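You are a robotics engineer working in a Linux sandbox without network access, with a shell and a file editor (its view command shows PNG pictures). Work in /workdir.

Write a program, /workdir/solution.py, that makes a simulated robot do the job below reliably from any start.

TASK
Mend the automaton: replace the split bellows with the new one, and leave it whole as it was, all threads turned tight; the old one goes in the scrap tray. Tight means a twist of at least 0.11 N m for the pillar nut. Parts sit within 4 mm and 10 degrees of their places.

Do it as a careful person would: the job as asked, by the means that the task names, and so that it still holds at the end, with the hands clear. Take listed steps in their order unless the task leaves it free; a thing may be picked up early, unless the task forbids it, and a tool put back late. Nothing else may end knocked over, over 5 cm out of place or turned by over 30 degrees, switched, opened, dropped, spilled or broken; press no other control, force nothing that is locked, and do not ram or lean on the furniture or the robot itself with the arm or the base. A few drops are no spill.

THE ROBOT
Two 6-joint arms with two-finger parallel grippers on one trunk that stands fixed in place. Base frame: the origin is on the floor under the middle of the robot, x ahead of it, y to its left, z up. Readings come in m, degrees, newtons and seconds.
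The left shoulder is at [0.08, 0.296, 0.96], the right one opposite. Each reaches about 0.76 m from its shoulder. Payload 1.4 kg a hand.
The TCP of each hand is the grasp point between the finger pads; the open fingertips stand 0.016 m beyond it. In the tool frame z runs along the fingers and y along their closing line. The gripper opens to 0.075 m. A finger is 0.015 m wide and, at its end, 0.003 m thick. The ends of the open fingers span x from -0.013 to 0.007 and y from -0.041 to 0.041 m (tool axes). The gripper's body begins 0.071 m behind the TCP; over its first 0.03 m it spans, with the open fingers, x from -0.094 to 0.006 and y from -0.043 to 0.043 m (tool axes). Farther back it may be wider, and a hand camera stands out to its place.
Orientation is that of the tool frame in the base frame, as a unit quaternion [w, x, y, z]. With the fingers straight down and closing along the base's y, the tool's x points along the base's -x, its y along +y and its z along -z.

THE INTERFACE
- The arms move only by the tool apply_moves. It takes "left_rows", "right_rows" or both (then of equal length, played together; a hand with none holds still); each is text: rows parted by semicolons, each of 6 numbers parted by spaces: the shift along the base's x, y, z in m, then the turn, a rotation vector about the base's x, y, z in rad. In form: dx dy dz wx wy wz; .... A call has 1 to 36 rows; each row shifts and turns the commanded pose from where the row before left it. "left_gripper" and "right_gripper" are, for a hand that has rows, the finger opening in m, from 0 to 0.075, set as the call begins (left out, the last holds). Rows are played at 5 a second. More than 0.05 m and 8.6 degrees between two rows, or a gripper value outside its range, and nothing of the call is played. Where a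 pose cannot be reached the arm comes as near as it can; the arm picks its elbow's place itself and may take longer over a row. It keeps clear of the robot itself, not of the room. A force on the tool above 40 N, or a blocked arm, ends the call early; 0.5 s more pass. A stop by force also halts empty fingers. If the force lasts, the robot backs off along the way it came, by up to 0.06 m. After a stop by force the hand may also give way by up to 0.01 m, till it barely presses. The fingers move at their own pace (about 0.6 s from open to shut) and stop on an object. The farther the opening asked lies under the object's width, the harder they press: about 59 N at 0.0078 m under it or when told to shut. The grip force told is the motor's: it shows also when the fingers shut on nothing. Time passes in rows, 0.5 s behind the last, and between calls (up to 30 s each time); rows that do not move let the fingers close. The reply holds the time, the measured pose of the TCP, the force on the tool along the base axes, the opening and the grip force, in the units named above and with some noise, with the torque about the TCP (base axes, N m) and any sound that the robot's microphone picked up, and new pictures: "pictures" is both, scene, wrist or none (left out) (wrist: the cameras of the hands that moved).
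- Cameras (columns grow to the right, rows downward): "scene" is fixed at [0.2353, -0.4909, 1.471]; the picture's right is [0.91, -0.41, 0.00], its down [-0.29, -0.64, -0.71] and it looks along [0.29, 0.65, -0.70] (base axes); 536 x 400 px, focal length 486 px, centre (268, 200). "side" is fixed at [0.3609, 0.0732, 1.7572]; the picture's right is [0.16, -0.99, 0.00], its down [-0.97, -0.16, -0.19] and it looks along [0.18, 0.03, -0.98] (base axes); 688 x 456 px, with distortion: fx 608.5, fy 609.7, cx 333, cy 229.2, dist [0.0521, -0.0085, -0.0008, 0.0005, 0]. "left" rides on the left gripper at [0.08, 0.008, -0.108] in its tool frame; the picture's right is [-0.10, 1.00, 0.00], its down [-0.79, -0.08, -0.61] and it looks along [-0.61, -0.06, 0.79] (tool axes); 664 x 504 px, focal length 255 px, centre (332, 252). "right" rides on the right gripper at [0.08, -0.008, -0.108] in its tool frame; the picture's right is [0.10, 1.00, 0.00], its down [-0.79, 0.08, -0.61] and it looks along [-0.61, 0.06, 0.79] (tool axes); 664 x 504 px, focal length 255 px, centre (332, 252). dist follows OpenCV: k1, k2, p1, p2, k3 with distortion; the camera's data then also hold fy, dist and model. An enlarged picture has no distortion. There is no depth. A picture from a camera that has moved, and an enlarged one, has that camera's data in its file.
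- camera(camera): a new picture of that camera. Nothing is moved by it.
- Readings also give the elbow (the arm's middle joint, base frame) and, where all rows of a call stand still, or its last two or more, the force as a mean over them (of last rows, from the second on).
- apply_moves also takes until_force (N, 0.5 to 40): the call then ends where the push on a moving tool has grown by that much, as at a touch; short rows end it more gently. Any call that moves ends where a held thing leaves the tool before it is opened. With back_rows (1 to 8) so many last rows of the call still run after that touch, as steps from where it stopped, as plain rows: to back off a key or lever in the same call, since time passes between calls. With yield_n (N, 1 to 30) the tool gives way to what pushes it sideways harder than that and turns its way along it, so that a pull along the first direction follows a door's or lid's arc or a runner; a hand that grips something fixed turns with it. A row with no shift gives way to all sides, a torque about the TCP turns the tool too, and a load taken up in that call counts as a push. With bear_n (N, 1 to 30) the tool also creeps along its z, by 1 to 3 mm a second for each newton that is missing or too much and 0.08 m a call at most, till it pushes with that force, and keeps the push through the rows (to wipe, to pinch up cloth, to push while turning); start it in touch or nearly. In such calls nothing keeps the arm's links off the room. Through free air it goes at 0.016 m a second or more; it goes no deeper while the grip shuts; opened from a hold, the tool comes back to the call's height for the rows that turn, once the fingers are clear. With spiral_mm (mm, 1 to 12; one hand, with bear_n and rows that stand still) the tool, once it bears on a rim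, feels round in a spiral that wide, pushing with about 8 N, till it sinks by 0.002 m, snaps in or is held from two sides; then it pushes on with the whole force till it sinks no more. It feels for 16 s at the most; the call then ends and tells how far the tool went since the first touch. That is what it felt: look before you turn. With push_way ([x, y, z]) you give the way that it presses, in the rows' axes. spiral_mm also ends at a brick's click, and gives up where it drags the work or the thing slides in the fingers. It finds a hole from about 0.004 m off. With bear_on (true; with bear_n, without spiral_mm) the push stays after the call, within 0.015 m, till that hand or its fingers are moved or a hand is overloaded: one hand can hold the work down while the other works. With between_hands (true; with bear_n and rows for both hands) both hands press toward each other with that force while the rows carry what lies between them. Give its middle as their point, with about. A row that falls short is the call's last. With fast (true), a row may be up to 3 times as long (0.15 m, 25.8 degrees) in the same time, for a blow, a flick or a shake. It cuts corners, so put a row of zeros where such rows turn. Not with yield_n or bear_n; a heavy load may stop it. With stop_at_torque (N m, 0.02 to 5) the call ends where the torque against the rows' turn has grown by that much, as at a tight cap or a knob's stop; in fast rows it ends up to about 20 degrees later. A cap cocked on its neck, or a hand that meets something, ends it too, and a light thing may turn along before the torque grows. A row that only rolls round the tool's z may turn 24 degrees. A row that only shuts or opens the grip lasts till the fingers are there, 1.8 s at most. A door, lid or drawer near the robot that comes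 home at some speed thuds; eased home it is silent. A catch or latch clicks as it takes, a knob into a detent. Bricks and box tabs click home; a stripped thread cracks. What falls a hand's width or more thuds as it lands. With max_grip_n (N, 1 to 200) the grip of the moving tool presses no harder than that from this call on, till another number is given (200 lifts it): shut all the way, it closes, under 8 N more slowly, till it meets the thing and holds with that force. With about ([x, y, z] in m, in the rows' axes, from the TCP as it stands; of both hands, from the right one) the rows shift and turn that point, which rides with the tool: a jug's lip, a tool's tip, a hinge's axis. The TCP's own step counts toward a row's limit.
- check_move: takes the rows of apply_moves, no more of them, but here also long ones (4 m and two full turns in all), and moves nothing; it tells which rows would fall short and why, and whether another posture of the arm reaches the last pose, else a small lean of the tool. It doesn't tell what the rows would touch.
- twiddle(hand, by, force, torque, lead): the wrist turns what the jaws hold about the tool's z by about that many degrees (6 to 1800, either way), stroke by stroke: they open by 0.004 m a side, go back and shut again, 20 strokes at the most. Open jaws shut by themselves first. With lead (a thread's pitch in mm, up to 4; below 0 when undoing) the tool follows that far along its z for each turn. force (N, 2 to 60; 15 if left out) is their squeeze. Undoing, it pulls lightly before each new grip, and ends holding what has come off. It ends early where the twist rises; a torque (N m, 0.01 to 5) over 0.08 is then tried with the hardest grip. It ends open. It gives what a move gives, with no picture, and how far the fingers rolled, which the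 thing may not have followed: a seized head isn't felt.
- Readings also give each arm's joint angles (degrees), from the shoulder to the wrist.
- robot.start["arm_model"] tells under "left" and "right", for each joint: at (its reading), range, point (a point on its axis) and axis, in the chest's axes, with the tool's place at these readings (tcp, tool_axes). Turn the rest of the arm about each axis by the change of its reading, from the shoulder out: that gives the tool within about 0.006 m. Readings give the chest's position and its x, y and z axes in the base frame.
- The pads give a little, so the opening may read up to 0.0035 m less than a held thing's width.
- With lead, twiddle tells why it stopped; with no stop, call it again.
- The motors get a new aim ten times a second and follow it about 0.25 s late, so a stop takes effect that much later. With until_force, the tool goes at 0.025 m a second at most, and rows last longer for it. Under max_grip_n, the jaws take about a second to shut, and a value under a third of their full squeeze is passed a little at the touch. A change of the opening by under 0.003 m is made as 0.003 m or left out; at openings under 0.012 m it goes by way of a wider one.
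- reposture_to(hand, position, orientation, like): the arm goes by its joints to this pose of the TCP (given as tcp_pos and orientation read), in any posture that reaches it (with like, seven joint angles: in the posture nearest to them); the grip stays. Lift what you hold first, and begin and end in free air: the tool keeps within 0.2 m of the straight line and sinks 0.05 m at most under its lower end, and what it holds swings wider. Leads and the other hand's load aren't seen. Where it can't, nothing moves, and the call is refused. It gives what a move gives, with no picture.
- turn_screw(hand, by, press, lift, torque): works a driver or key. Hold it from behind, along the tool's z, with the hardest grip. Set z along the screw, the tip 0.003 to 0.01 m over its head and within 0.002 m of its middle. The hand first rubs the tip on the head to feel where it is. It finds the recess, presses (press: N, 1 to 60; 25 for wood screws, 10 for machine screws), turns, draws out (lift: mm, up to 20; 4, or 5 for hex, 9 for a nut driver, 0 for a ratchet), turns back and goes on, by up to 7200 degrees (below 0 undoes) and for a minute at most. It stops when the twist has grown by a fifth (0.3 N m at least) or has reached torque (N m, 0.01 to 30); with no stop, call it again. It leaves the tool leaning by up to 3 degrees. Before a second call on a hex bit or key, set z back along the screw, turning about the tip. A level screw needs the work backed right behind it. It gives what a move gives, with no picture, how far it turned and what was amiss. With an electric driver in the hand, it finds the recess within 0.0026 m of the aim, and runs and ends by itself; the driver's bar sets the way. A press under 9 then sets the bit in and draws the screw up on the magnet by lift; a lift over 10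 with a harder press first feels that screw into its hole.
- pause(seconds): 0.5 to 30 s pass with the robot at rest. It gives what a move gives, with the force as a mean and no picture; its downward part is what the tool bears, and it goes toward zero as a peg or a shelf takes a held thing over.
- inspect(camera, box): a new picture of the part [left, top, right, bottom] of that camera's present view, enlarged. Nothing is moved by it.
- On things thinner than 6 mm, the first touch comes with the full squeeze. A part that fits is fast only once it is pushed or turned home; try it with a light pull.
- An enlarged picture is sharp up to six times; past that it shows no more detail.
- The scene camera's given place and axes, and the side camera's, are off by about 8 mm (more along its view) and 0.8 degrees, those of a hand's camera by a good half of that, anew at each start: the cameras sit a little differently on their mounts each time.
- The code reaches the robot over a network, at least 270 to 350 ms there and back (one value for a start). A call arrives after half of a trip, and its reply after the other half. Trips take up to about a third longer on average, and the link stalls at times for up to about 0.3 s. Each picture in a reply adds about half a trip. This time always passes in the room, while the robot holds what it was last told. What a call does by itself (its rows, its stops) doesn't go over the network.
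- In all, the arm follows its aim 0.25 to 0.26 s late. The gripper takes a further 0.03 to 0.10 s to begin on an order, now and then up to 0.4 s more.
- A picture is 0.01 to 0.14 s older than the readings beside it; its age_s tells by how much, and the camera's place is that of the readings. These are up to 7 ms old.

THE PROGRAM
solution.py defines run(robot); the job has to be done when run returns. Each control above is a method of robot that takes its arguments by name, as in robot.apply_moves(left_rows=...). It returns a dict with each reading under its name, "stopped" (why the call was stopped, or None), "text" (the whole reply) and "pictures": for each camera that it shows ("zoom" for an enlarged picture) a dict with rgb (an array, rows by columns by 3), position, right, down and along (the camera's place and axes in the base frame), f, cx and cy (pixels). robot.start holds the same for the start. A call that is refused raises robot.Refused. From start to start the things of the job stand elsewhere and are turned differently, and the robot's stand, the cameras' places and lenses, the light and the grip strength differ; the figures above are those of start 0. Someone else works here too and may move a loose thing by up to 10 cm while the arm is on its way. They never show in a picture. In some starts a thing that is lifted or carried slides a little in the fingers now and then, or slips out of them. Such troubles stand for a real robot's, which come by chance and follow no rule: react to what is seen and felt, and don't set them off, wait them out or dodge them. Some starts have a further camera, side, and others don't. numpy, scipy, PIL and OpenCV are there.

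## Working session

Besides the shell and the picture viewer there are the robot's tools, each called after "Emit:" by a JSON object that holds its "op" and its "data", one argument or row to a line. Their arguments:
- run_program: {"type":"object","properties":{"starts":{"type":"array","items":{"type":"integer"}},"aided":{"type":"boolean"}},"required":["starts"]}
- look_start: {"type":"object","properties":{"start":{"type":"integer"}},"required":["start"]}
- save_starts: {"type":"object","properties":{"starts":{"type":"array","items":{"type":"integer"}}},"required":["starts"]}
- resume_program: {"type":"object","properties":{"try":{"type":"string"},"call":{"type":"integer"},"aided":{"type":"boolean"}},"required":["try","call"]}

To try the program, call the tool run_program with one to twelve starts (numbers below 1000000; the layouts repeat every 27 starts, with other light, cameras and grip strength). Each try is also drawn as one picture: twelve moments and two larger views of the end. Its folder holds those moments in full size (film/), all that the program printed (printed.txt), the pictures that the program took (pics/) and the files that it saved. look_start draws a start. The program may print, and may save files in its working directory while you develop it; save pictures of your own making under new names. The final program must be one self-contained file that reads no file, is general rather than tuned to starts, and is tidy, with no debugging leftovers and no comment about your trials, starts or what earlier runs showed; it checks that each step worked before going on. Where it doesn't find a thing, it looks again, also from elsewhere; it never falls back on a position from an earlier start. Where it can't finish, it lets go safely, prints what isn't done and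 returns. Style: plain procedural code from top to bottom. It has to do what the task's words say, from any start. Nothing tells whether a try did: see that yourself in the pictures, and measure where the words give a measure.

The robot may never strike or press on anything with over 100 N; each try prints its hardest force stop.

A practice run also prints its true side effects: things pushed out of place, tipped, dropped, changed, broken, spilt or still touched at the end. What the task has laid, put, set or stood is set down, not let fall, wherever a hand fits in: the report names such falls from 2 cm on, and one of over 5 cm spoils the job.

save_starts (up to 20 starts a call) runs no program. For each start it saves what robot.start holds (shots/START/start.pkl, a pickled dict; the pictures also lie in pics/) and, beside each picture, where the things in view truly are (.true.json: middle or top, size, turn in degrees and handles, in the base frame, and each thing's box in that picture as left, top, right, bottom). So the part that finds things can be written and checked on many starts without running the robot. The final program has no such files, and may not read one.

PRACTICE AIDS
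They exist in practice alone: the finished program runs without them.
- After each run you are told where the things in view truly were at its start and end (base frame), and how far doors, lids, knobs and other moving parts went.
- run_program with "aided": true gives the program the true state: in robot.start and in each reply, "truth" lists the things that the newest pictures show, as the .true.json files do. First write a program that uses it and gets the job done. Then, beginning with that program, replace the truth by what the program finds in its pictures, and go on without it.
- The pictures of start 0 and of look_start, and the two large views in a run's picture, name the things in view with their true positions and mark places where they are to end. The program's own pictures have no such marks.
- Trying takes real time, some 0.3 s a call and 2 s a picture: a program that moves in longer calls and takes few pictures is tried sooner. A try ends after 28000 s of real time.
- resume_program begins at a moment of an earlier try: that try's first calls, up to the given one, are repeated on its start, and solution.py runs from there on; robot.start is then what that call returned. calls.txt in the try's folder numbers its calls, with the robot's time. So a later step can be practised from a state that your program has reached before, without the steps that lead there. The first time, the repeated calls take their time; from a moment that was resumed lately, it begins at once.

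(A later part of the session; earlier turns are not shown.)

```bash
cd /workdir && cat src/a_geometry.py src/b_models.py src/c_vision.py
```

```text
"""Mend the singing-bird automaton by changing its bellows.

Poses are 4 x 4 matrices; lengths are in metres and angles, unless they are
rotation vectors, in degrees. Every thing is a set of convex solids whose edges
are fitted to the pictures of the hand cameras.
"""
import cv2
import numpy as np
from scipy.linalg import block_diag
from scipy.spatial import ConvexHull
from scipy.spatial.transform import Rotation


class Mishap(Exception):
    """A step did not go as it should."""


# ---------------------------------------------------------------- poses

def frame(position=(0, 0, 0), turn=(0, 0, 0)):
    pose = np.eye(4)
    pose[:3, :3] = Rotation.from_rotvec(turn).as_matrix()
    pose[:3, 3] = position
    return pose


def from_axes(position, axes):
    return frame(position, Rotation.from_matrix(np.transpose(axes)).as_rotvec())


def upright(position, yaw=0):
    return frame(position, (0, 0, np.radians(yaw)))


def inv(pose):
    return np.linalg.inv(pose)


def apply(pose, points):
    return np.asarray(points) @ pose[:3, :3].T + pose[:3, 3]


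def turn_of(pose):
    return Rotation.from_matrix(pose[:3, :3]).as_rotvec()


def yaw_of(pose):
    return np.degrees(np.arctan2(-pose[0, 1], pose[1, 1]))


def difference(start, end):
    """The shift and the turn, in base axes, that lead from one pose to another."""
    return np.r_[end[:3, 3] - start[:3, 3], turn_of(end @ inv(start))]


def changed(pose, change):
    result = frame(turn=change[3:]) @ pose
    result[:3, 3] = pose[:3, 3] + change[:3]
    return result


def between(start, end, share):
    """A pose on the way from one to another; the yaw never passes through the back."""
    first, last = [inv(upright(pose[:3, 3], yaw_of(pose))) @ pose for pose in (start, end)]
    place = (1 - share) * start[:3, 3] + share * end[:3, 3]
    yaw = (1 - share) * yaw_of(start) + share * yaw_of(end)
    return upright(place, yaw) @ changed(first, share * difference(first, last))


def raised(pose, height):
    return frame((0, 0, height)) @ pose


def levelled(pose, pivot):
    """A pose turned upright about a point."""
    return frame(pivot, np.cross(pose[:3, 2], (0, 0, 1))) @ frame(-pivot) @ pose


def norm(vectors):
    return np.linalg.norm(vectors, axis=-1)


PINCH = frame((0, 0, .010))


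def grasp(position, yaw, tilt):
    """The tool's pose that pinches at a place, with the fingers leaning out along `yaw`."""
    return upright(position, yaw) @ frame(turn=(0, np.radians(180 - tilt), 0)) @ inv(PINCH)


# ---------------------------------------------------------------- solids

def solid(points, colour):
    """A convex body. With no colour it only hides what lies behind it."""
    points = np.array(points, float)
    hull = ConvexHull(points)
    normals = hull.equations[:, :3]
    edges = np.array([(i, j, *np.delete(corners, k))
                      for i, corners in enumerate(hull.simplices)
                      for k, j in enumerate(hull.neighbors[i])
                      if j > i and normals[i] @ normals[j] < .9999])
    planes = np.unique(hull.equations.round(7), axis=0)
    top, side = colour or np.full((2, 3), np.nan)
    return dict(planes=planes, ends=points[edges[:, 2:]], normals=normals[edges[:, :2]],
                colours=np.where(planes[:, 2:3] > .7, top, side), fitted=colour is not None)


def corners(half_x, half_y, heights, at=(0, 0)):
    return np.array([(at[0] + a * half_x, at[1] + b * half_y, z)
                     for a in (-1, 1) for b in (-1, 1) for z in heights])


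def box(half_x, half_y, heights, colour, at=(0, 0)):
    return solid(corners(half_x, half_y, heights, at), colour)


def rod(radius, heights, colour, at=(0, 0)):
    return solid([(at[0] + radius * np.cos(a), at[1] + radius * np.sin(a), z)
                  for a in np.arange(32) * np.pi / 16 for z in heights], colour)


def rounded_sheet(half_x, half_y, heights, radius, colour):
    angles = np.radians([0, 30, 60, 90])
    return solid(np.vstack([corners(half_x - radius * (1 - np.cos(a)), half_y - radius * (1 - np.sin(a)), heights)
                            for a in angles]), colour)


def rounded_box(half_x, half_y, height, radius, colour):
    angles = np.radians([0, 30, 60, 90])
    ways = np.array([(np.cos(a) * np.cos(b), np.sin(a) * np.cos(b), np.sin(b))
                     for a in angles for b in angles])
    octant = np.array([half_x, half_y, height / 2]) - radius + radius * ways
    signs = corners(1, 1, (-1, 1))
    return solid(np.vstack([octant * sign for sign in signs]) + (0, 0, height / 2), colour)


def placed(solids, pose):
    result = []
    for body in solids:
        normals = body['planes'][:, :3] @ pose[:3, :3].T
        planes = np.c_[normals, body['planes'][:, 3] - normals @ pose[:3, 3]]
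        result.append(dict(body, planes=planes, ends=apply(pose, body['ends']),
                           normals=body['normals'] @ pose[:3, :3].T))
    return result


def points_of(solids):
    return np.vstack([body['ends'].reshape(-1, 3) for body in solids])


def edge_points(solids, grid):
    ends = np.vstack([body['ends'] for body in solids])
    shares = np.linspace(0, 1, 25)[:, None, None]
    points = (ends[:, 0] + shares * (ends[:, 1] - ends[:, 0])).reshape(-1, 3)
    return points[np.unique(np.round(points / grid) @ (1, 1e4, 1e8), return_index=True)[1]]


def distance_to(solids, points):
    """Roughly how far each point lies outside the nearest of the solids."""
    return np.min([(points @ body['planes'][:, :3].T + body['planes'][:, 3]).max(1)
                   for body in solids], axis=0)


# ---------------------------------------------------------------- the things

# Colours of top and side faces: log red/green, log green/blue, log brightness.
TABLE = (-.05, -.05, .3)
WOOD = ((.32, .2, -.35), (.25, .1, -.5))
BRASS = ((.35, .87, .1), (.43, 1.05, -.2))
LABEL = ((.25, .54, -.18),) * 2
STEEL = ((.15, .2, .2), (.18, .27, 0))
PINE = ((.36, .55, .4), (.38, .55, .05))
PIPE = ((.35, .87, -.1), (.5, .95, -.25))
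NEW_FOLDS = ((.11, .22, .35),) * 2
OLD_FOLDS = ((.29, .26, -.85),) * 2
RIM = ((.1, .14, .6),) * 2
TIN = ((.1, .14, -.1),) * 2

# Places in the bed's frame: its origin is on the table, x away from the label.
PILLAR_Y = .062
FLOOR_Z = .024
PLATE_Z = .0606
NUT_Z = .0643
STUD_TOP_Z = .078
BOSS_Y = .012
BELLOWS_Y = -.036
PITCH = .0008
THREAD = .005
NUT_PINCH = (0, 0, .012)
ANY_YAW = range(0, 360, 15)


def round_holds(pinch, tilts):
    return [(3 * tilt, grasp(pinch, yaw, tilt)) for tilt in tilts for yaw in ANY_YAW]


def plate_holds():
    """Holds across the plate, as near to its middle as the finch allows, the firmest first."""
    holds = []
    for rank, tilt in enumerate((0, 5, 10, -20, -25, -30, 15, 20, -15)):
        lean = np.radians(abs(tilt))
        y, yaw = (-.009 - .065 * np.tan(lean), -90) if tilt >= 0 else (.031, 90)
        holds.append((100 * rank, grasp((0, y, .0065 * np.cos(lean) + .007 * np.sin(lean) - .003), yaw, tilt)))
    return holds


# How each kind of part is held, how high over its seat it meets its guide (entry) and
# comes to rest when it is let go (proud), and at which yaws it fits.
NUT = dict(holds=round_holds(NUT_PINCH, range(15, 36, 5)),
           width=.025, opening=.032, force=30, weight=0, entry=.0137, proud=THREAD, yaws=ANY_YAW)
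PLATE = dict(holds=plate_holds(),
             width=.046, opening=.062, force=200, weight=3, entry=.0174, proud=0, yaws=(0,))
BELLOWS = dict(holds=round_holds((0, 0, .0435), range(20, 46, 5)),
               width=.0064, opening=.022, force=200, weight=0, entry=.007, proud=0, yaws=(0, 180))


def bed_solids():
    solids = [rounded_box(.055, .085, .021, .005, WOOD),
              box(.045, .075, (.021, FLOOR_Z), BRASS),
              box(.0002, .0352, (.0039, .0166), LABEL, (-.055, 0)),
              box(.0255, .0205, (FLOOR_Z, .031), None, (0, BELLOWS_Y))]
    for radius, at in ((.025, (.008, .03)), (.012, (-.011, -.002))):
        solids += [rod(radius, (FLOOR_Z, .031), None, at), rod(.007, (.031, .045), None, at),
                   rod(.0025, (.045, .06), None, at)]
    for y in (-PILLAR_Y, PILLAR_Y):
        solids += [rod(.0038, (FLOOR_Z, PLATE_Z), BRASS, (0, y)),
                   rod(.0024, (PLATE_Z, STUD_TOP_Z), STEEL, (0, y))]
    return solids


def plate_solids():
    return [box(.023, .0724, (0, .0037), BRASS),
            rod(.0101, (.0037, .0174), BRASS, (0, BOSS_Y))]


def finch_solids():
    balls = ((-.0155, .059, .0085), (-.003, .043, .012), (.026, .022, .003), (0, .021, .005))
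    ways = np.vstack([np.eye(3), -np.eye(3), corners(1, 1, (-1, 1)) / np.sqrt(3)])
    return [solid(np.vstack([(x, BOSS_Y, z) + (radius + .002) * ways for x, z, radius in balls]), None)]


def nut_solids():
    return [rod(.0126, (.0057, .0149), BRASS), rod(.0067, (0, .0057), BRASS)]


def bellows_solids(folds):
    return [box(.022, .017, (0, .0045), PINE), box(.0215, .0165, (.0045, .027), folds),
            box(.022, .017, (.027, .034), PINE), rod(.0032, (.034, .051), PIPE)]


def tray_solids():
    return [rounded_sheet(.066, .051, (.0205, .0215), .01, RIM),
            rounded_sheet(.0636, .0486, (.021, .0216), .0076, TIN),
            box(.06, .045, (0, .0205), (TABLE, TABLE))]


def hand_solids(gap):
    """The two fingers, the gripper's body and the camera, in the tool's frame."""
    sections = [(.0165, -.007, .0033), (-.002, -.026, .007), (-.08, -.105, .029)]
    fingers = [solid([(x, side * (gap / 2 + y), z) for z, back, thickness in sections[k:k + 2]
                      for x, y in ((.007, -.0005), (.007, thickness), (back, -.0005), (back, .6 * thickness))], None)
               for side in (-1, 1) for k in (0, 1)]
    return fingers + [box(.06, .06, (-.13, -.064), None, (-.045, 0)),
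                      box(.06, .035, (-.18, -.09), None, (.06, 0))]


def add_thing(job, name, solids, pose, parent=None, **traits):
    """A thing rides on its parent, another thing or a hand; with none it is on the table."""
    job['things'][name] = dict(name=name, solids=solids, pose=pose, parent=parent, **traits)
    return job['things'][name]


def where(thing):
    return thing['pose'] if thing['parent'] is None else where(thing['parent']) @ thing['pose']


def put(thing, pose, parent=None):
    thing.update(parent=parent, pose=pose if parent is None else inv(where(parent)) @ pose)


def rides_on(thing, other):
    return thing is other or (thing['parent'] is not None and rides_on(thing['parent'], other))


def solids_of(things, view):
    return [body for thing in things for body in placed(thing['solids'], inv(view) @ where(thing))]


def with_riders(job, thing):
    return [other for other in job['things'].values() if rides_on(other, thing)]


def all_but(job, thing):
    return [other for other in job['things'].values() if not rides_on(other, thing)]


# ---------------------------------------------------------------- fitting edges in pictures

COLOUR_WEIGHT = np.array([2., 1., .7], np.float32)


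def camera_pose(picture):
    return from_axes(picture['position'], [picture['right'], picture['down'], picture['along']])


def pixels(picture, points):
    centre = (picture['cx'] - .5, picture['cy'] - .5)
    return points[..., :2] / np.maximum(points[..., 2:], 1e-3) * picture['f'] + centre


def rays(picture, spots):
    centre = (picture['cx'] - .5, picture['cy'] - .5)
    return np.concatenate([(spots - centre) / picture['f'], np.ones_like(spots[..., :1])], -1)


def in_picture(picture, spots):
    height, width = picture['rgb'].shape[:2]
    return (spots > 4).all(-1) & (spots < (width - 5, height - 5)).all(-1)


def tones(picture):
    if 'tones' not in picture:
        light = cv2.GaussianBlur(picture['rgb'].astype(np.float32), (0, 0), .8) + 10
        red, green, blue = cv2.split(light)
        picture['tones'] = np.log(np.dstack([red / green, green / blue, light.mean(2) / 100]))
    return picture['tones']


def sample(image, spots):
    spots = spots.astype(np.float32)
    return cv2.remap(image, spots[..., 0], spots[..., 1], cv2.INTER_LINEAR,
                     borderMode=cv2.BORDER_REPLICATE)


def cast(solids, ways):
    """The depth and the colour that rays from the origin meet."""
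    depth = np.full(len(ways), 9.)
    colour = np.tile(TABLE, (len(ways), 1))
    for body in solids:
        slope = ways @ body['planes'][:, :3].T
        slope[np.abs(slope) < 1e-9] = 1e-9
        reach = -body['planes'][:, 3] / slope
        entries = np.where(slope < 0, reach, -9)
        entry = entries.max(1)
        hit = (entry < np.where(slope > 0, reach, 9).min(1)) & (entry > 0) & (entry < depth)
        depth[hit] = entry[hit]
        colour[hit] = body['colours'][entries[hit].argmax(1)]
    return depth, colour


def outline(solids, spacing):
    """Points on the silhouettes and creases that face the origin, with their directions."""
    points, ways = [], []
    for body in solids:
        front = np.einsum('ijk,ik->ij', body['normals'], body['ends'][:, 0]) < 0
        sharp = np.einsum('ik,ik->i', body['normals'][:, 0], body['normals'][:, 1]) < .6
        ends = body['ends'][(front[:, 0] != front[:, 1]) | (front[:, 0] & sharp)]
        if body['fitted'] and len(ends):
            lengths = norm(ends[:, 1] - ends[:, 0])
            along = (ends[:, 1] - ends[:, 0]) / lengths[:, None]
            total = np.cumsum(lengths)
            marks = np.arange(spacing / 2, total[-1], spacing)
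            edge = np.searchsorted(total, marks)
            points.append(ends[edge, 1] - along[edge] * (total[edge] - marks)[:, None])
            ways.append(along[edge])
    return np.vstack(points), np.vstack(ways)


def expected_edges(picture, solids, pose, others, spacing):
    """Visible edge points: in the thing's frame, as pixels, their normals and colour steps."""
    seen = placed(solids, pose)
    points, ways = outline(seen, spacing)
    spots = pixels(picture, points)
    along = pixels(picture, points + 1e-4 * ways) - spots
    normals = along[:, ::-1] * (1, -1) / np.maximum(norm(along), 1e-9)[:, None]
    keep = (points[:, 2] > .02) & in_picture(picture, spots)
    points, spots, normals = points[keep], spots[keep], normals[keep]
    before, on, after = [cast(seen + others, rays(picture, spots + side * normals))
                         for side in (-1.5, 0, 1.5)]
    steps = (after[1] - before[1]) * COLOUR_WEIGHT
    keep = (on[0] > points[:, 2] - .0008) & (np.nan_to_num(norm(steps)) > .15)
    return apply(inv(pose), points[keep]), spots[keep], normals[keep], steps[keep]


def seek_edges(picture, spots, normals, steps, reach):
    """How far along each normal the expected colour step lies, and a weight for it."""
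    offsets = np.arange(-reach - 2, reach + 3)
    lines = sample(tones(picture), spots[:, None] + normals[:, None] * offsets[:, None])
    rise = np.einsum('ijk,ik->ij', (lines[:, 2:] - lines[:, :-2]) * COLOUR_WEIGHT,
                     steps / norm(steps)[:, None] ** 2)
    middle = rise[:, 1:-1]
    peak = (middle >= rise[:, :-2]) & (middle >= rise[:, 2:])
    score = np.minimum(middle, .6) * np.exp(-.5 * (offsets[2:-2] / reach) ** 2) * peak
    best = score.argmax(1)
    a, b, c = [rise[np.arange(len(spots)), best + k] for k in range(3)]
    fraction = np.clip(.5 * (a - c) / np.minimum(a - 2 * b + c, -1e-6), -.5, .5)
    return offsets[best + 2] + fraction, (score.max(1) > .1) * np.minimum(norm(steps), .8)


def refine(pose, misses, weights, prior, spread):
    """Robust least squares for a pose that is known beforehand to within `spread`."""
    stiffness = 1 / np.square(spread)
    for rounds in range(8):
        miss = misses(pose)
        slopes = np.array([misses(pose @ frame(e[:3], e[3:])) - miss
                           for e in np.eye(6) * 1e-5]).T / 1e-5
        weighted = slopes.T * .3 * weights / (1 + miss ** 2) ** (1 if rounds < 3 else 1.5)
        off = inv(prior) @ pose
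        change = -np.linalg.solve(weighted @ slopes + np.diag(stiffness),
                                  weighted @ miss + np.r_[off[:3, 3], turn_of(off)] * stiffness)
        pose = pose @ frame(change[:3], change[3:])
    return pose


def fit(picture, solids, others, prior, spread, start, reaches, spacing, least=20):
    """A thing's pose in the camera's frame, and the share of its edges that are found.

    The share is -1 if fewer than `least` points of its edges can be seen from here.
    """
    pose = start
    for reach in reaches:
        points, spots, normals, steps = expected_edges(picture, solids, pose, others, spacing)
        if len(points) < least:
            return pose, -1
        scale = picture['f'] / np.median(apply(pose, points)[:, 2])
        span = reach * scale
        offsets, weights = seek_edges(picture, spots, normals, steps, int(max(3, span)))
        found = spots + normals * offsets[:, None]

        def misses(trial):
            return ((pixels(picture, apply(trial, points)) - found) * normals).sum(1) / max(.7, span / 4)

        pose = refine(pose, misses, weights, prior, spread)
    close = np.abs(misses(pose)) * max(.7, span / 4) < max(2, .0008 * scale)
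    return pose, np.average((weights > 0) & close, weights=np.minimum(norm(steps), .8) ** 2)


def match(image, trials, across, steps):
    """How well each column of trial places shows the expected colour steps."""
    rise = np.einsum('ijk,ik->ij', sample(image, trials + across) - sample(image, trials - across),
                     steps / norm(steps)[:, None] ** 2)
    return np.average(np.clip(rise, -.2, .5), axis=0, weights=np.minimum(norm(steps), .8))


def slide(picture, solids, others, prior, spread, reach, spacing):
    """Slide a thing's outline over the picture, as far as `reach`, to where it matches best."""
    points, spots, normals, steps = expected_edges(picture, solids, prior, others, spacing)
    if len(points) < 10:
        return prior
    span = reach * picture['f'] / np.median(apply(prior, points)[:, 2])
    stride = max(2, span / 35)
    image = cv2.GaussianBlur(tones(picture), (0, 0), .75 * stride) * COLOUR_WEIGHT
    offsets = np.arange(-span, span + 1, stride)
    shifts = np.stack(np.meshgrid(offsets, offsets), -1).reshape(-1, 2)
    middle = spots.mean(0)
    matches = []
    for roll in (-4, 0, 4):
        for scale in (.94, 1, 1.06):
            shape = scale * (spots - middle) @ upright((0, 0, 0), roll)[:2, :2].T + middle
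            scores = match(image, shape[:, None] + shifts, stride * normals[:, None], steps)
            matches.append((scores.max(), shape + shifts[scores.argmax()]))
    found = max(matches, key=lambda pair: pair[0])[1]
    size = max(4, span)
    return refine(prior, lambda trial: (pixels(picture, apply(trial, points)) - found).ravel() / size,
                  size ** 2 / 4, prior, spread)


def unexplained(picture, known):
    """A wide picture's tones, balanced on the blue table and blank where known solids show."""
    image = tones(picture)
    bluest = image[image[..., 0] < np.percentile(image[..., 0], 25)]
    image = image - np.median(bluest, 0).astype(np.float32) + np.float32(TABLE)
    height, width = image.shape[:2]
    spots = np.stack(np.meshgrid(np.arange(0, width, 4), np.arange(0, height, 4)), -1) + 1.5
    hidden = cast(known, rays(picture, spots.reshape(-1, 2)))[0].reshape(spots.shape[:2]) < 9
    hidden = cv2.dilate(cv2.resize(hidden.astype(np.uint8), (width, height)), np.ones((7, 7)))
    image[hidden > 0] = np.nan
    image[[0, -1]] = image[:, [0, -1]] = np.nan
    return image


def likeness(found, expected):
    return np.exp(-np.square((found - expected) / np.float32((.12, .16, .9))).sum(-1))


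def comb(picture, view, solids, others, centre, reach, yaws, spacing):
    """The poses on the table round a place at which a thing's colours match best."""
    image = unexplained(picture, others)
    tiles = np.arange(-round(reach / .1), round(reach / .1) + 1) * .1
    shifts = np.array([(x, y, 0) for x in np.arange(-.05, .05, .004) for y in np.arange(-.05, .05, .004)])
    matches = []
    for tile in [np.add(centre, (x, y, 0)) for x in tiles for y in tiles]:
        for yaw in yaws:
            pose = inv(view) @ upright(tile, yaw)
            points, spots, normals, _ = expected_edges(picture, solids, pose, [], spacing)
            if len(points) < 15:
                continue
            trials = pixels(picture, apply(pose, points)[:, None] + shifts @ view[:3, :3])
            scores = 1
            for side in (-2.5 * normals, 2.5 * normals):
                colours = cast(placed(solids, pose), rays(picture, spots + side))[1]
                scores = scores * likeness(sample(image, trials + side[:, None]), colours[:, None])
            scores = np.nan_to_num(scores, nan=.1).mean(0)
            matches.append((scores.max(), upright(tile + shifts[scores.argmax()], yaw)))
    best = []
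    for score, pose in sorted(matches, key=lambda pair: -pair[0]):
        if len(best) < 3 and score > .1 and all(norm(pose[:3, 3] - other[:3, 3]) > .03 for other in best):
            best.append(pose)
            say('   comb %.2f' % score, mm(pose)[[0, 1, 5]])  #dev
    return best
```

```bash
cd /workdir && cat src/d_arm.py src/e_sight.py
```

```text
# ---------------------------------------------------------------- the arms

JOINTS = [0, 1, 3, 4, 5, 6]
WIDE_OPEN = .075
MARKS_KEPT = 60


def new_hand(job, side):
    start = job['robot'].start
    picture = start['pictures'][side]
    hand = dict(name=side, parent=None, arm=start['arm_model'][side], chest=start['chest position'],
                lens={key: picture[key] for key in ('f', 'cx', 'cy')}, marks=[])
    take_reply(hand, start)
    hand.update(command=hand['reading'], mount=inv(camera_pose(picture)) @ hand['reading'])
    return hand


def take_reply(hand, reply):
    side = hand['name']
    w, x, y, z = reply[side + '_orientation']
    hand.update(reading=frame(reply[side + '_tcp_pos'], Rotation.from_quat([x, y, z, w]).as_rotvec()),
                joints=np.array(reply[side + '_joint angles'])[JOINTS],
                gap=reply[side + '_finger_gap'], force=np.array(reply[side + '_force']),
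                torque=np.array(reply[side + '_torque']))
    hand['pose'] = changed(hand['reading'], error_at(hand, hand['joints']))
    hand['reply'] = {k: v for k, v in reply.items() if k not in ('pictures', 'truth', 'arm_model')}  #dev


def forward(hand, joints):
    """The tool's pose at these joint angles, and its Jacobian."""
    arm, pose = hand['arm'], frame(hand['chest'])
    axes, pivots = [], []
    for i, angle in zip(JOINTS, joints):
        axis, pivot = np.array(arm['axis'][i]) / norm(arm['axis'][i]), np.array(arm['point'][i])
        axes.append(pose[:3, :3] @ axis)
        pivots.append(apply(pose, pivot))
        pose = pose @ frame(pivot, axis * np.radians(angle - arm['at'][i])) @ frame(-pivot)
    pose = pose @ from_axes(arm['tcp'], arm['tool_axes'])
    return pose, np.c_[np.cross(axes, pose[:3, 3] - np.array(pivots)), axes].T


def inverse(hand, goal, joints):
    """Joint angles for a pose and how far they stay from their limits (below 0: out of reach)."""
    low, high = np.array(hand['arm']['range'])[JOINTS].T
    low[2] = 16
    for _ in range(30):
        pose, jacobian = forward(hand, joints)
        miss = difference(pose, goal)
        if np.abs(miss).max() < 2e-4:
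            return joints, np.minimum(joints - low, high - joints).min()
        step = np.degrees(np.linalg.solve(jacobian.T @ jacobian + 1e-5 * np.eye(6), jacobian.T @ miss))
        joints = np.clip(joints + step * min(1, 20 / np.abs(step).max()), low, high)
    return joints, -1


def swing_effects(lever, shift, turn):
    """How a shift and a turn at one end of a lever show at its other end."""
    one = np.eye(3)
    return np.block([[one * shift, np.cross(one, lever).T * turn], [one * 0, one * turn]])


def posture(hand, joints):
    """How offsets of the joints, the shoulder and the tool would show at these joint angles."""
    pose, jacobian = forward(hand, joints)
    lever = pose[:3, 3] - np.add(hand['chest'], hand['arm']['point'][0])
    effects = np.c_[jacobian * .05, swing_effects(lever, .015, .025),
                    block_diag(pose[:3, :3] * .005, pose[:3, :3] * .01)]
    return dict(joints=joints, effects=effects, count=len(hand['marks']))


def covariance(a, b):
    alike = np.exp(-.5 * np.sum(((a['joints'] - b['joints']) / (25, 25, 25, 25, 25, 50)) ** 2))
    lately = np.exp(-abs(a['count'] - b['count']) / 3)
    return a['effects'] @ b['effects'].T + np.diag(
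        np.repeat([.003, .004], 3) ** 2 * alike + np.repeat([.0008, .002], 3) ** 2 * lately)


def add_mark(hand, true_pose, lever):
    """Learn how far the readings are off from one more sighting of the hand's true pose.

    `lever` leads to the hand from what it has seen: the longer, the less sure the sighting.
    """
    blur = swing_effects(lever, .0002, .002 + .04 * norm(lever))
    hand['marks'].append(dict(posture(hand, hand['joints']), noise=blur @ blur.T,
                              error=difference(hand['reading'], true_pose)))
    marks = hand['marks'][-MARKS_KEPT:]
    table = np.block([[covariance(a, b) for b in marks] for a in marks])
    hand['shares'] = np.linalg.solve(table + block_diag(*[mark['noise'] for mark in marks]),
                                     np.concatenate([mark['error'] for mark in marks]))
    hand['pose'] = changed(hand['reading'], error_at(hand, hand['joints']))


def error_at(hand, joints):
    if not hand['marks']:
        return np.zeros(6)
    here = dict(posture(hand, joints), count=len(hand['marks']) - 1)
    return np.hstack([covariance(here, mark) for mark in hand['marks'][-MARKS_KEPT:]]) @ hand['shares']


def readings_for(hand, goals):
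    """What the arm has to read at each of these true poses, and the least room at its joints."""
    joints, readings, least = hand['joints'] * (1, 1, 1, 1, 1, 0), [], np.inf
    for goal in goals:
        for _ in range(2):
            joints, room = inverse(hand, changed(goal, -error_at(hand, joints)), joints)
        readings.append(changed(goal, -error_at(hand, joints)))
        least = min(least, room)
    return readings, least


def lead_of(hand):
    """How far the command is ahead of the soft arm."""
    return difference(hand['reading'], hand['command'])


def play(job, hand, commands, gap=None, wait=0, rest=0, stride=.03, turn=7.5, **options):
    """Lead the commanded pose through these poses; True if nothing stopped the arm."""
    rows, last, lead = [np.zeros(6)] * wait, hand['command'], lead_of(hand)
    for command in commands:
        change = difference(last, command)
        count = int(np.ceil(max(norm(change[:3]) / stride, np.degrees(norm(change[3:])) / turn, .1)))
        rows += [change / count] * count
        last = command
    rows += [np.zeros(6)] * rest
    if gap is not None:
        options[hand['name'] + '_gripper'] = float(gap)
    for first in range(0, len(rows), 36):
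        options[hand['name'] + '_rows'] = ';'.join(
            ' '.join('%.6f' % value for value in row) for row in rows[first:first + 36])
        reply = job['robot'].apply_moves(**options)
        take_reply(hand, reply)
        if reply['stopped'] or 'short by' in reply['text']:
            say('STOP', reply['stopped'], [l for l in reply['text'].split('\n') if 'short by' in l])  #dev
            hand['command'] = hand['reading'] if reply['stopped'] else changed(hand['reading'], lead)
            return False
    hand['command'] = last
    return True


def travel(job, hand, *goals, **options):
    return play(job, hand, readings_for(hand, goals)[0], **options)


def nudge(job, hand, goal, share=1., **options):
    """Move the command by what the hand still lacks, which keeps up its lead on the soft arm."""
    lack = difference(hand['reading'], readings_for(hand, [goal])[0][0])
    return play(job, hand, [changed(hand['command'], share * lack)], **options)


def settle(job, hand, goal, within=.0006):
    for _ in range(6):
        lack = difference(hand['pose'], goal)
        if norm(lack[:2]) < within and abs(lack[2]) < 2 * within:
            return
        nudge(job, hand, goal, .6)


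def set_fingers(job, hand, gap, force=30):
    return play(job, hand, [], gap=gap, rest=1, max_grip_n=force)


# ---------------------------------------------------------------- looking with a hand's camera

GOOD_FIT = .72
NEAR = (.005, .015)
FAR = (.012, .025, .05)


def eye(hand):
    return hand['pose'] @ inv(hand['mount'])


def zoom(job, hand, points):
    """An enlarged picture round some points that are given in the camera's frame."""
    whole = 2 * np.array([hand['lens']['cx'], hand['lens']['cy']])
    spots = np.clip(pixels(hand['lens'], points), 0, whole)
    low, high = spots.min(0), spots.max(0)
    size = whole * np.clip(((high - low + 16) / whole).max(), 1 / 6, 1)
    corner = np.clip((low + high - size) / 2, 0, whole - size)
    reply = job['robot'].inspect(camera=hand['name'], box=[int(v) for v in np.r_[corner, corner + size]])
    keep_picture(job, hand, reply)  #dev
    return reply['pictures']['zoom']


def fingertip_picture(job, hand):
    return zoom(job, hand, apply(hand['mount'], corners(.016, .054, (.004, .028), (.006, 0))))


def calibrate(hand, pictures):
    """Find the camera's true place on the hand from the two fingertips; True if they agree.

    The fingers are dark and stay where they are from picture to picture, so the
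    brightest value of each pixel leaves them on a clean ground.
    """
    light = np.max([cv2.GaussianBlur(p['rgb'].mean(2).astype(np.float32), (0, 0), .7) for p in pictures], 0)
    mount, half = hand['mount'], hand['gap'] / 2 + .00185
    offsets = np.arange(-.014, .014, .0001)
    tips = []
    for y in (-half, half):
        grid = apply(mount, (.006, y, .016) + offsets[None, :, None] * (0, 1, 0)
                     - offsets[:, None, None] * (.8, 0, .6))
        patch = sample(light, pixels(pictures[0], grid))
        level = (np.percentile(patch[-15:], 15) + np.percentile(patch[:100], 25)) / 2
        labels = cv2.connectedComponents((patch < level).astype(np.uint8))[1]
        if not labels[-1].any():
            return False
        rows, columns = np.nonzero(labels == np.bincount(labels[-1][labels[-1] > 0]).argmax())
        tips.append(grid[rows.min(), int(round(columns[rows < rows.min() + 5].mean()))])
    span = (tips[1] - tips[0]) @ mount[:3, :3]
    say('tips', span * 1000)  #dev
    if norm(span[::2]) > .0012 or abs(span[1] / (2 * half) - 1) > .11:
        return False
    hand['mount'] = mount.copy()
    hand['mount'][:3, 3] = np.mean(tips, 0) * 2 * half / norm(span) - mount[:3, :3] @ (.006, 0, .016)
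    say('mount', mm(inv(mount) @ hand['mount']))  #dev
    return True


def in_view(job, hand, things):
    """The solids of these things and of the hand itself, in the camera's frame."""
    return solids_of(things, eye(hand)) + placed(hand_solids(hand['gap']), hand['mount'])


def look_at(job, hand, thing, spread, reaches, least=80, if_hidden=None):
    """A thing's pose as seen now, or None.

    `spread` is how well its place and its turn are known, `reaches` how far off it
    is looked for, and `least` how many points of its edges have to be in view; with
    fewer, `if_hidden` is the answer.
    """
    solids = solids_of(with_riders(job, thing), where(thing))
    others = in_view(job, hand, all_but(job, thing))
    prior = inv(eye(hand)) @ where(thing)
    spread = np.repeat(spread, 6 // len(spread))
    extent = points_of([body for body in solids if body['fitted']])
    spacing = norm(np.ptp(extent, axis=0)) / 100
    stages = np.array([2.2, 1.4, .7, .4]) * max(spacing, .001)
    for reach in reaches:
        picture = zoom(job, hand, apply(prior, extent + np.sign(extent - extent.mean(0)) * (reach + .001)))
        pose, quality = fit(picture, solids, others, prior, spread, prior, stages, spacing, least)
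        if 0 <= quality < .95:
            start = slide(picture, solids, others, prior, spread, reach, 2 * spacing)
            other = fit(picture, solids, others, prior, spread, start, stages, spacing, least)
            if other[1] > quality + .02:
                pose, quality = other
        note_fit(job, hand, thing, picture, solids, others, prior, pose, quality, reach)  #dev
        if quality > GOOD_FIT:
            return eye(hand) @ pose
    return if_hidden if quality < 0 else None


def sight_bed(job, hand, reaches=NEAR):
    """Learn the hand's true pose from the bed, or the bed's new place if it was moved."""
    bed = job['things']['bed']
    seen = look_at(job, hand, bed, (.02, .1), reaches, 150)
    if seen is None:
        return False
    from_bed = inv(seen) @ hand['pose']
    nearest = frame(np.clip(from_bed[:3, 3], (-.055, -.085, 0), (.055, .085, .08)))
    lever = hand['pose'][:3, 3] - (seen @ nearest)[:3, 3]
    surprise = np.abs(difference(where(bed) @ nearest, seen @ nearest))
    limit = (.012 if len(hand['marks']) > 3 else .04) + .04 * norm(lever)
    if surprise[2] > limit:
        return False
    if norm(surprise[:2]) > limit or surprise[5] > 7 * limit:
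        seen = levelled(seen, hand['pose'][:3, 3])
        put(bed, raised(seen, where(bed)[2, 3] - seen[2, 3]))
        say('BED MOVED', mm(where(bed)))  #dev
    add_mark(hand, where(bed) @ from_bed, lever)
    return True


def sight_loose(job, hand, thing, reaches=NEAR):
    """Learn where a thing stands on the table."""
    seen = look_at(job, hand, thing, (.01, .01, .006, .04, .04, .2), reaches)
    if seen is not None:
        put(thing, levelled(seen, hand['pose'][:3, 3]))
    return seen is not None


def locate(job, hand, thing, reaches=NEAR):
    if rides_on(thing, job['things']['bed']):
        if not sight_bed(job, hand, reaches):
            raise Mishap('the bed is not where it was')
    elif not sight_loose(job, hand, thing, reaches):
        raise Mishap(f"the {thing['name']} is not where it was")


def wide_picture(job, hand):
    return zoom(job, hand, corners(9, 9, (1,)))


def scan_table(job, hand):
    """Note which of the table's cells in view are bare."""
    picture = wide_picture(job, hand)
    image = unexplained(picture, in_view(job, hand, job['things'].values()))
    bare = likeness(sample(image, pixels(picture, apply(inv(eye(hand)), job['cells']))), TABLE)
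    job['bare'] = np.where(np.isnan(bare), job['bare'], bare > .25)
    LOG[-1]['bare'] = job['bare']  #dev
```

```bash
cd /workdir && cat src/f_moves.py
```

```text
# ---------------------------------------------------------------- finding a way

def clearance(solids, poses, things):
    """How near some solids come to these things when they are taken to these poses."""
    points = edge_points(solids_of(things, np.eye(4)), .002)
    return min(distance_to(solids, apply(inv(pose), points)).min() for pose in poses)


def suits(job, hand, thing, pose, ease=1):
    """Whether the open hand fits at a pose by this thing, and the arm reaches it and above it.

    With an `ease` of 1 the arm has room to spare there; with 0 it just gets there.
    """
    return (readings_for(hand, [pose, raised(pose, .03 + .03 * ease)])[1] > 1 + 4 * ease
            and clearance(hand_solids(thing['opening']), [pose], all_but(job, thing)) > .002 * ease - .001)


def bearing(hand, pose):
    """The yaw at which the fingers point straight away from the shoulder."""
    way = pose[:3, 3] - hand['chest'] - hand['arm']['point'][0]
    return np.degrees(np.arctan2(way[1], way[0]))


def awkwardness(hand, pose):
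    return abs((yaw_of(pose) - bearing(hand, pose) + 180) % 360 - 180)


def load_of(job, hand):
    return next((thing for thing in job['things'].values() if thing['parent'] is hand), None)


def holds(hand, thing):
    return abs(hand['gap'] - thing['width']) < .004


def check_hold(job, hand):
    thing = load_of(job, hand)
    if thing and not holds(hand, thing):
        raise Mishap(f"the {thing['name']} has slipped out of the fingers")


def load_lead(job, hand):
    """The lead that the command has to keep on the arm for the weight in the hand."""
    thing = load_of(job, hand)
    return lead_of(hand) * bool(thing and thing['weight'])


def within_reach(job, hand, pose):
    """A pose, drawn in toward the shoulder as far as the arm needs."""
    outward = upright((0, 0, 0), bearing(hand, pose))[:3, 0]
    trials = (frame(-shift * outward) @ pose for shift in np.arange(0, .16, .008))
    return next((trial for trial in trials
                 if readings_for(hand, [changed(trial, load_lead(job, hand))])[1] > 1), pose)


def carry(job, hand, *goals, **options):
    """Move through these poses, or as near to them as the arm reaches, and keep the load."""
    goals = [within_reach(job, hand, goal) for goal in goals]
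    commands = [changed(reading, load_lead(job, hand)) for reading in readings_for(hand, goals)[0]]
    free = play(job, hand, commands, **options)
    check_hold(job, hand)
    if not free and norm(difference(hand['pose'], goals[-1])[:3]) > .02:
        raise Mishap(f"the {hand['name']} arm was stopped on its way")


def go(job, hand, goal, **options):
    """Move to a pose, over whatever stands in the way and no higher than that takes."""
    load = with_riders(job, hand)
    solids = hand_solids(hand['gap']) + solids_of(load, hand['pose'])
    table = where(job['things']['bed'])[2, 3]
    for height in np.arange(.035, .18, .015):
        start, end = [raised(pose, max(0, table + height - apply(pose, points_of(solids))[:, 2].min()))
                      for pose in (hand['pose'], goal)]
        way = [within_reach(job, hand, between(start, end, share)) for share in np.linspace(0, 1, 9)]
        steps = [between(a, b, share) for a, b in zip(way, way[1:]) for share in np.linspace(0, 1, 4)]
        if clearance(solids, steps, all_but(job, hand)) > .015:
            break
    say('  go height %.3f' % height)  #dev
    carry(job, hand, between(hand['pose'], start, .5), *way, between(end, goal, .5), goal,
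          stride=.015 if load else .03, rest=1, **options)


def draw_back(job, hand, height=.03):
    carry(job, hand, raised(hand['pose'], height), stride=.01, rest=1)


def park(job, hand):
    aside = grasp((.3, np.sign(hand['arm']['point'][0][1]) * .33, 1.), 0, 10)
    if norm(difference(hand['pose'], aside)[:3]) > .05:
        go(job, hand, aside)


def lookouts(job, hand, centre, count=8):
    """Take the hand to one place after another from which it overlooks a part of the table."""
    poses = [grasp(np.maximum(centre + (x, y, .22), (.28, -1, 0)), 0, tilt)
             for x, y, tilt in ((-.09, 0, 20), (-.04, .12, 20), (-.04, -.12, 20), (-.12, .06, 0),
                                (.03, 0, 30), (-.12, -.06, 0), (0, .2, 30), (0, -.2, 30))]
    for pose in [pose for pose in poses if readings_for(hand, [pose])[1] > 3][:count]:
        go(job, hand, pose, gap=None if load_of(job, hand) else WIDE_OPEN)
        yield pose


def find(job, hand, thing, centre, reach, yaws):
    """Search the table round a place for a thing, from several sides."""
    bed = job['things']['bed']
    solids = solids_of(with_riders(job, thing), where(thing))
    spacing = norm(np.ptp(points_of(solids), axis=0)) / 25
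    for _ in lookouts(job, hand, centre):
        if thing is not bed:
            sight_bed(job, hand, FAR)
        picture, before = wide_picture(job, hand), where(thing)
        for pose in comb(picture, eye(hand), solids, in_view(job, hand, all_but(job, thing)),
                         centre, reach, yaws, spacing):
            put(thing, pose)
            seen = look_at(job, hand, thing, (.02, .1), (.015,))
            if seen is not None:
                put(thing, levelled(seen, hand['pose'][:3, 3]))
                say('FOUND', thing['name'], mm(where(thing)))  #dev
                return
        put(thing, before)
    raise Mishap(f"the {thing['name']} can't be found")


def bare_spots(job, thing):
    """Poses on the bare table for a thing, the roomy and near ones first."""
    cells, size = job['cells'], norm(job['cells'][0, 1] - job['cells'][0, 0])
    clear = distance_to(solids_of(all_but(job, thing), np.eye(4)), cells.reshape(-1, 3) + (0, 0, .003))
    bare = cv2.medianBlur(job['bare'].astype(np.uint8), 3) & (clear.reshape(cells.shape[:2]) > 0)
    room = cv2.distanceTransform(np.pad(bare[1:-1, 1:-1], 1), cv2.DIST_L2, 5) * size
    rim, places, spots = edge_points(thing['solids'], .01), cells[::4, ::4].reshape(-1, 3), []
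    for yaw in (0, -30, 30, -60, 60):
        pose = upright((0, 0, 0), yaw_of(where(thing)) + yaw)
        margins = sample(room, (apply(pose, rim)[:, None] + places - cells[0, 0])[..., :2] / size).min(0)
        costs = norm(places - where(thing)[:3, 3]) - 5 * np.minimum(margins, .04) + .001 * abs(yaw)
        spots += [(cost, frame(place) @ pose)
                  for cost, place, margin in zip(costs, places, margins) if margin > .02]
    return [pose for _, pose in sorted(spots, key=lambda spot: spot[0])]


# ---------------------------------------------------------------- taking and placing

def choose_hold(job, hand, thing, goals):
    """The hand's pose on a thing that suits its present place and one of its goals, if any."""
    options = []
    for cost, hold in thing['holds']:
        ends = [goal @ hold for goal in goals or [where(thing)]]
        for end in sorted(ends, key=lambda pose: awkwardness(hand, pose))[:3]:
            poses = (where(thing) @ hold, end)
            options.append((cost + max(awkwardness(hand, pose) for pose in poses), hold, poses))
    for ease in (1, .5):
        for _, hold, poses in sorted(options, key=lambda option: option[0])[:200]:
            if all(suits(job, hand, thing, pose, ease) for pose in poses):
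                say('HOLD', thing['name'], 'yaw %.0f tilt %.0f ease %g' % (yaw_of(poses[0]), np.degrees(np.arccos(-hold[2, 2])), ease))  #dev
                return hold
    raise Mishap(f"the hand can't get at the {thing['name']}")


def choose_goal(job, hand, thing, goals):
    """The first of these poses to which the hand can take what it holds."""
    for ease in (1, .5, 0):
        for goal in goals[:300]:
            if suits(job, hand, thing, goal @ inv(thing['pose']), ease):
                return goal
    raise Mishap(f"the hand can't reach a place for the {thing['name']}")


def handiest(hand, thing, goals):
    return sorted(goals, key=lambda goal: awkwardness(hand, goal @ inv(thing['pose'])))


def seats(job, thing):
    """The poses in which a part comes to rest in its place on the bed."""
    return [where(job['things']['bed']) @ thing['home'] @ upright((0, 0, thing['proud']), yaw)
            for yaw in thing['yaws']]


def reach_round(job, hand, thing, hold):
    """Bring the open fingers round a thing, looking again at each stage of the way."""
    go(job, hand, raised(where(thing) @ hold, .08), gap=thing['opening'])
    if not rides_on(thing, job['things']['bed']):
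        sight_bed(job, hand, FAR[:1])
    locate(job, hand, thing, FAR)
    above = where(thing) @ hold
    carry(job, hand, raised(above, .06), raised(above, .025), stride=.015, rest=1)
    locate(job, hand, thing)
    settle(job, hand, raised(where(thing) @ hold, .02), .001)
    nudge(job, hand, where(thing) @ hold, stride=.007)
    locate(job, hand, thing)
    settle(job, hand, where(thing) @ hold)
    state(job, hand, 'round', thing)  #dev


def sink(job, hand, goal, steer=.4, lead=None):
    """Lower the hand toward a pose till it bears on something; gives the lead it had in free air."""
    if lead is None:
        lead = lead_of(hand)[2]
    while lead_of(hand)[2] > lead - .006 and hand['pose'][2, 3] > goal[2, 3] - .02:
        change = steer * difference(hand['pose'], goal)
        change[2] = -.002
        free = play(job, hand, [changed(hand['command'], change)])
        state(job, hand, 'sink')  #dev
        check_hold(job, hand)
        if not free:
            break
    return lead


def lift(job, hand, thing, hold):
    """Lift what the fingers have shut on, which is now in the middle between them."""
    if not holds(hand, thing):
        raise Mishap(f"the fingers have missed the {thing['name']}")
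    start, before = hand['pose'], dict(pose=thing['pose'], parent=thing['parent'])
    put(thing, where(thing), hand)
    thing['pose'][1, 3] -= (thing['pose'] @ hold @ PINCH)[1, 3]
    for height in (.008, .016, .024, .032):
        nudge(job, hand, raised(start, height), stride=.004, rest=2)
        state(job, hand, 'lift')  #dev
        check_hold(job, hand)
        if before['parent'] and hand['force'][2] < -5 - thing['weight']:
            travel(job, hand, start, stride=.004)
            set_fingers(job, hand, thing['opening'])
            thing.update(before)
            raise Mishap(f"the {thing['name']} is stuck")


def pick(job, hand, thing, goals=()):
    """Pick a thing up; the plate lies so flat on the table that the fingertips feel for it."""
    hold = choose_hold(job, hand, thing, goals)
    flat = thing['parent'] is None and thing['name'] == 'plate'
    reach_round(job, hand, thing, raised(hold, .006 * flat))
    if flat:
        sink(job, hand, where(thing) @ hold)
    set_fingers(job, hand, 0, thing['force'])
    state(job, hand, 'closed', thing)  #dev
    lift(job, hand, thing, hold)


def sight_load(job, hand, thing):
    """Learn how a thing lies in the fingers now, for it may have slid or swung in them."""
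    before = thing['pose']
    seen = look_at(job, hand, thing, (.001, .03), (.002,), if_hidden=where(thing))
    for angle in (0, 10, -10, 20, -20, 35, -35):
        if seen is None:
            thing['pose'] = PINCH @ frame(turn=(0, np.radians(angle), 0)) @ inv(PINCH) @ before
            seen = look_at(job, hand, thing, (.004, .15), (.008,))
    thing['pose'] = before if seen is None else inv(hand['pose']) @ seen
    tr(job, hand, thing)  #dev
    return seen is not None


def lies_fast(job, hand, thing):
    """Whether a held thing is still in good order over the bed.

    The brass plate shows too faintly on the brass bed to be measured anew there.
    """
    if thing['name'] == 'plate':
        return look_at(job, hand, thing, (.001, .03), (.002,), if_hidden=where(thing)) is not None
    return sight_load(job, hand, thing)


def release(job, hand, thing, parent=None):
    """Take the strain out of the arm, then open the fingers."""
    play(job, hand, [raised(hand['reading'], -.001)], stride=.004)
    put(thing, where(thing), parent)
    set_fingers(job, hand, thing['opening'])
    state(job, hand, 'open', thing)  #dev


def set_down(job, hand, thing, goal):
    """Stand a thing on the table or in the tray, and draw the hand back."""
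    sight_load(job, hand, thing)
    pose = goal @ inv(thing['pose'])
    carry(job, hand, raised(pose, .018), stride=.008)
    sink(job, hand, pose)
    release(job, hand, thing)
    put(thing, levelled(where(thing), hand['pose'][:3, 3]))
    draw_back(job, hand)


def seat(job, hand, thing):
    """Lower a held part over its guide into its place on the bed, and let go of it."""
    bed = job['things']['bed']
    if not sight_load(job, hand, thing):
        raise Mishap(f"the {thing['name']} has moved in the fingers")
    home = inv(where(bed)) @ choose_goal(job, hand, thing, handiest(hand, thing, seats(job, thing)))
    entry = thing['entry'] - thing['proud']

    def over(height):
        return raised(where(bed) @ home, height) @ inv(thing['pose'])

    def look(reaches):
        locate(job, hand, bed, reaches)
        if not lies_fast(job, hand, thing) or not suits(job, hand, thing, over(0), -.2):
            raise Mishap(f"the {thing['name']} has moved in the fingers")

    go(job, hand, over(entry + .03))
    look(FAR)
    carry(job, hand, over(entry + .025), over(entry + .01), stride=.008)
    look(NEAR)
    for height in np.linspace(.006, .003, 6):
        nudge(job, hand, over(entry + height), .7)
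        check_hold(job, hand)
        locate(job, hand, bed)
        miss = difference(where(thing), where(bed) @ home)
        state(job, hand, 'aim', thing)  #dev
        if norm(miss[:2]) + .05 * abs(miss[5]) < .0008:
            break
    lead = sink(job, hand, over(0))
    for tries in range(14):
        if hand['pose'][2, 3] < over(.003)[2, 3]:
            say('SEATED', thing['name'], 'tries', tries)  #dev
            release(job, hand, thing, bed)
            thing['pose'] = raised(thing['home'], thing['proud'])
            return draw_back(job, hand)
        sight_bed(job, hand)
        state(job, hand, 'stall', thing)  #dev
        change = difference(hand['pose'], over(0))
        change[:2] += .00015 * tries * np.array([np.cos(2.4 * tries), np.sin(2.4 * tries)])
        change[2] = .002
        play(job, hand, [changed(hand['command'], change)])
        state(job, hand, 'shift', thing)  #dev
        sink(job, hand, over(0), .3, lead)
    nudge(job, hand, over(entry + .025), stride=.004)
    raise Mishap(f"the {thing['name']} won't go into its place")


def sight_seated(job, hand, thing):
    """How a part lies at its place on the bed, seen from here or else from above; or None."""
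    bed = job['things']['bed']

    def look():
        return look_at(job, hand, thing, (.003, .1), NEAR) if sight_bed(job, hand) else None

    seen = look()
    if seen is None:
        others = (look() for _ in lookouts(job, hand, where(bed)[:3, 3], 3))
        seen = next((pose for pose in others if pose is not None), None)
    tr(job, hand, thing)  #dev
    return seen


def lies_right(job, hand, thing):
    """Whether a part is seen to sit squarely in its place."""
    thing.update(pose=thing['home'], parent=job['things']['bed'])
    seen = sight_seated(job, hand, thing)
    if seen is None:
        raise Mishap(f"the {thing['name']} isn't seen in its place")
    miss = difference(where(thing), seen)
    if norm(miss[:3]) < .003 and norm(miss[3:]) < np.radians(5):
        return True
    put(thing, seen, job['things']['bed'])
    return False


# ---------------------------------------------------------------- the nuts

def plan_strokes(job, hand, nut):
    """Choose the tilt and the two end yaws of the strokes at a nut: wide, upright and handy.

    The hand looks from the yaw nearest to the bed's front, where the finch hides least.
    """
    handy = bearing(hand, where(nut)) - yaw_of(where(nut))
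    yaws = handy + np.arange(-70, 81, 10)
    plans = []
    for tilt in (15, 20, 25, 30, 35):
        good = [suits(job, hand, nut, where(nut) @ grasp(NUT_PINCH, yaw, tilt), .6) for yaw in yaws]
        plans += [(yaws[b] - yaws[a] - 4 * tilt - .2 * abs((yaws[a] + yaws[b]) / 2 - handy), tilt, yaws[a], yaws[b])
                  for b in range(len(yaws)) for a in range(max(0, b - 11), b - 3) if all(good[a:b + 1])]
    if not plans:
        raise Mishap(f"the hand can't turn the {nut['name']}")
    _, tilt, low, high = max(plans)
    nut.update(tilt=tilt, ends=(low, high), view=np.clip(0, low, high), step=(high - low) / 360 * PITCH)
    say('PLAN', np.round(max(plans)))  #dev


def on_nut(nut, yaw):
    return grasp(NUT_PINCH, yaw, nut['tilt'])


def swing(job, hand, nut, end, gap, force=30, **options):
    """Shut or open the fingers, then swing the hand round the nut's axis to a yaw."""
    start = yaw_of(inv(where(nut)) @ hand['pose'])
    yaws = np.linspace(start, end, int(abs(end - start) / 20.5) + 2)[1:]
    return travel(job, hand, *[where(nut) @ on_nut(nut, yaw) for yaw in yaws], gap=gap,
                  wait=2 if gap else 4, max_grip_n=force, fast=True, turn=25, **options)


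def rise_of(nut):
    return nut['pose'][2, 3] - NUT_Z


def set_rise(nut, rise):
    nut['pose'] = raised(nut['home'], np.clip(rise, 0, THREAD))


def measure_rise(job, hand, nut):
    """How far a nut stands above the plate, as seen between the open fingers."""
    swing(job, hand, nut, nut['view'], nut['opening'], rest=1)
    locate(job, hand, nut)
    seen = look_at(job, hand, nut, (.0004, .0004, .003, .01, .01, .01), (.003, .006))
    rise = rise_of(nut) + (0 if seen is None else seen[2, 3] - where(nut)[2, 3])
    say('  rise %.2f (thought %.2f)' % (rise * 1000, rise_of(nut) * 1000))  #dev
    tr(job, hand, nut)  #dev
    return rise


def begin_strokes(job, hand, nut):
    """Learn the hand's true pose along the stroke, and set the fingers round the nut."""
    set_rise(nut, rise_of(nut))
    plan_strokes(job, hand, nut)
    go(job, hand, raised(where(nut) @ on_nut(nut, nut['view']), .08), gap=nut['opening'])
    locate(job, hand, nut, FAR)
    for yaw in nut['ends']:
        go(job, hand, raised(where(nut) @ on_nut(nut, yaw), .035))
        sight_bed(job, hand)
    reach_round(job, hand, nut, on_nut(nut, nut['view']))
    for yaw in nut['ends']:
        swing(job, hand, nut, yaw, nut['opening'], rest=1)
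        sight_bed(job, hand)


def unscrew(job, hand, nut):
    """Turn a nut off its thread, counting the turns and watching it rise, and lift it."""
    begin_strokes(job, hand, nut)
    (start, end), rise = nut['ends'], rise_of(nut)
    for _ in range(8):
        rise = min(rise, measure_rise(job, hand, nut) + .001)
        for _ in range(int(2.8 * PITCH / nut['step']) + 1):
            swing(job, hand, nut, start, nut['opening'])
            if not swing(job, hand, nut, end, 0) or not holds(hand, nut):
                raise Mishap(f"the {nut['name']} can't be turned")
            rise += nut['step']
            set_rise(nut, rise)
            if rise > THREAD + 1.2 * PITCH:
                return lift(job, hand, nut, on_nut(nut, end))
    raise Mishap(f"the {nut['name']} doesn't come off")


def run_down(job, hand, nut):
    """Turn a nut down its thread till it meets the plate."""
    end, start = nut['ends']
    free = True
    for _ in range(9):
        rise = measure_rise(job, hand, nut)
        if not free and rise < .0015:
            return set_rise(nut, 0)
        for _ in range(int(3 * PITCH / nut['step'])):
            set_rise(nut, rise - .001)
            swing(job, hand, nut, start, nut['opening'])
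            free = swing(job, hand, nut, end, 0, 20, stop_at_torque=.15)
            state(job, hand, 'cw', nut)  #dev
            if not holds(hand, nut):
                raise Mishap(f"the fingers have missed the {nut['name']}")
            rise -= nut['step']
            if not free:
                break
        set_rise(nut, rise)
    raise Mishap(f"the {nut['name']} doesn't run down its thread")


def tighten(job, hand, nut):
    """Turn a nut on in small steps till the twist is well over what counts as tight."""
    end, start = nut['ends']
    for _ in range(5):
        swing(job, hand, nut, start, nut['opening'])
        set_fingers(job, hand, 0, 33)
        twists = [0]
        for yaw in np.arange(start, end, -3)[1:]:
            travel(job, hand, where(nut) @ on_nut(nut, yaw), rest=2)
            state(job, hand, 'tight', nut)  #dev
            twists.append(hand['torque'][2])
            if holds(hand, nut) and min(twists[-2:]) > .27:
                set_fingers(job, hand, nut['opening'])
                swing(job, hand, nut, nut['view'], nut['opening'])
                return draw_back(job, hand)
    raise Mishap(f"the {nut['name']} doesn't get tight")
```

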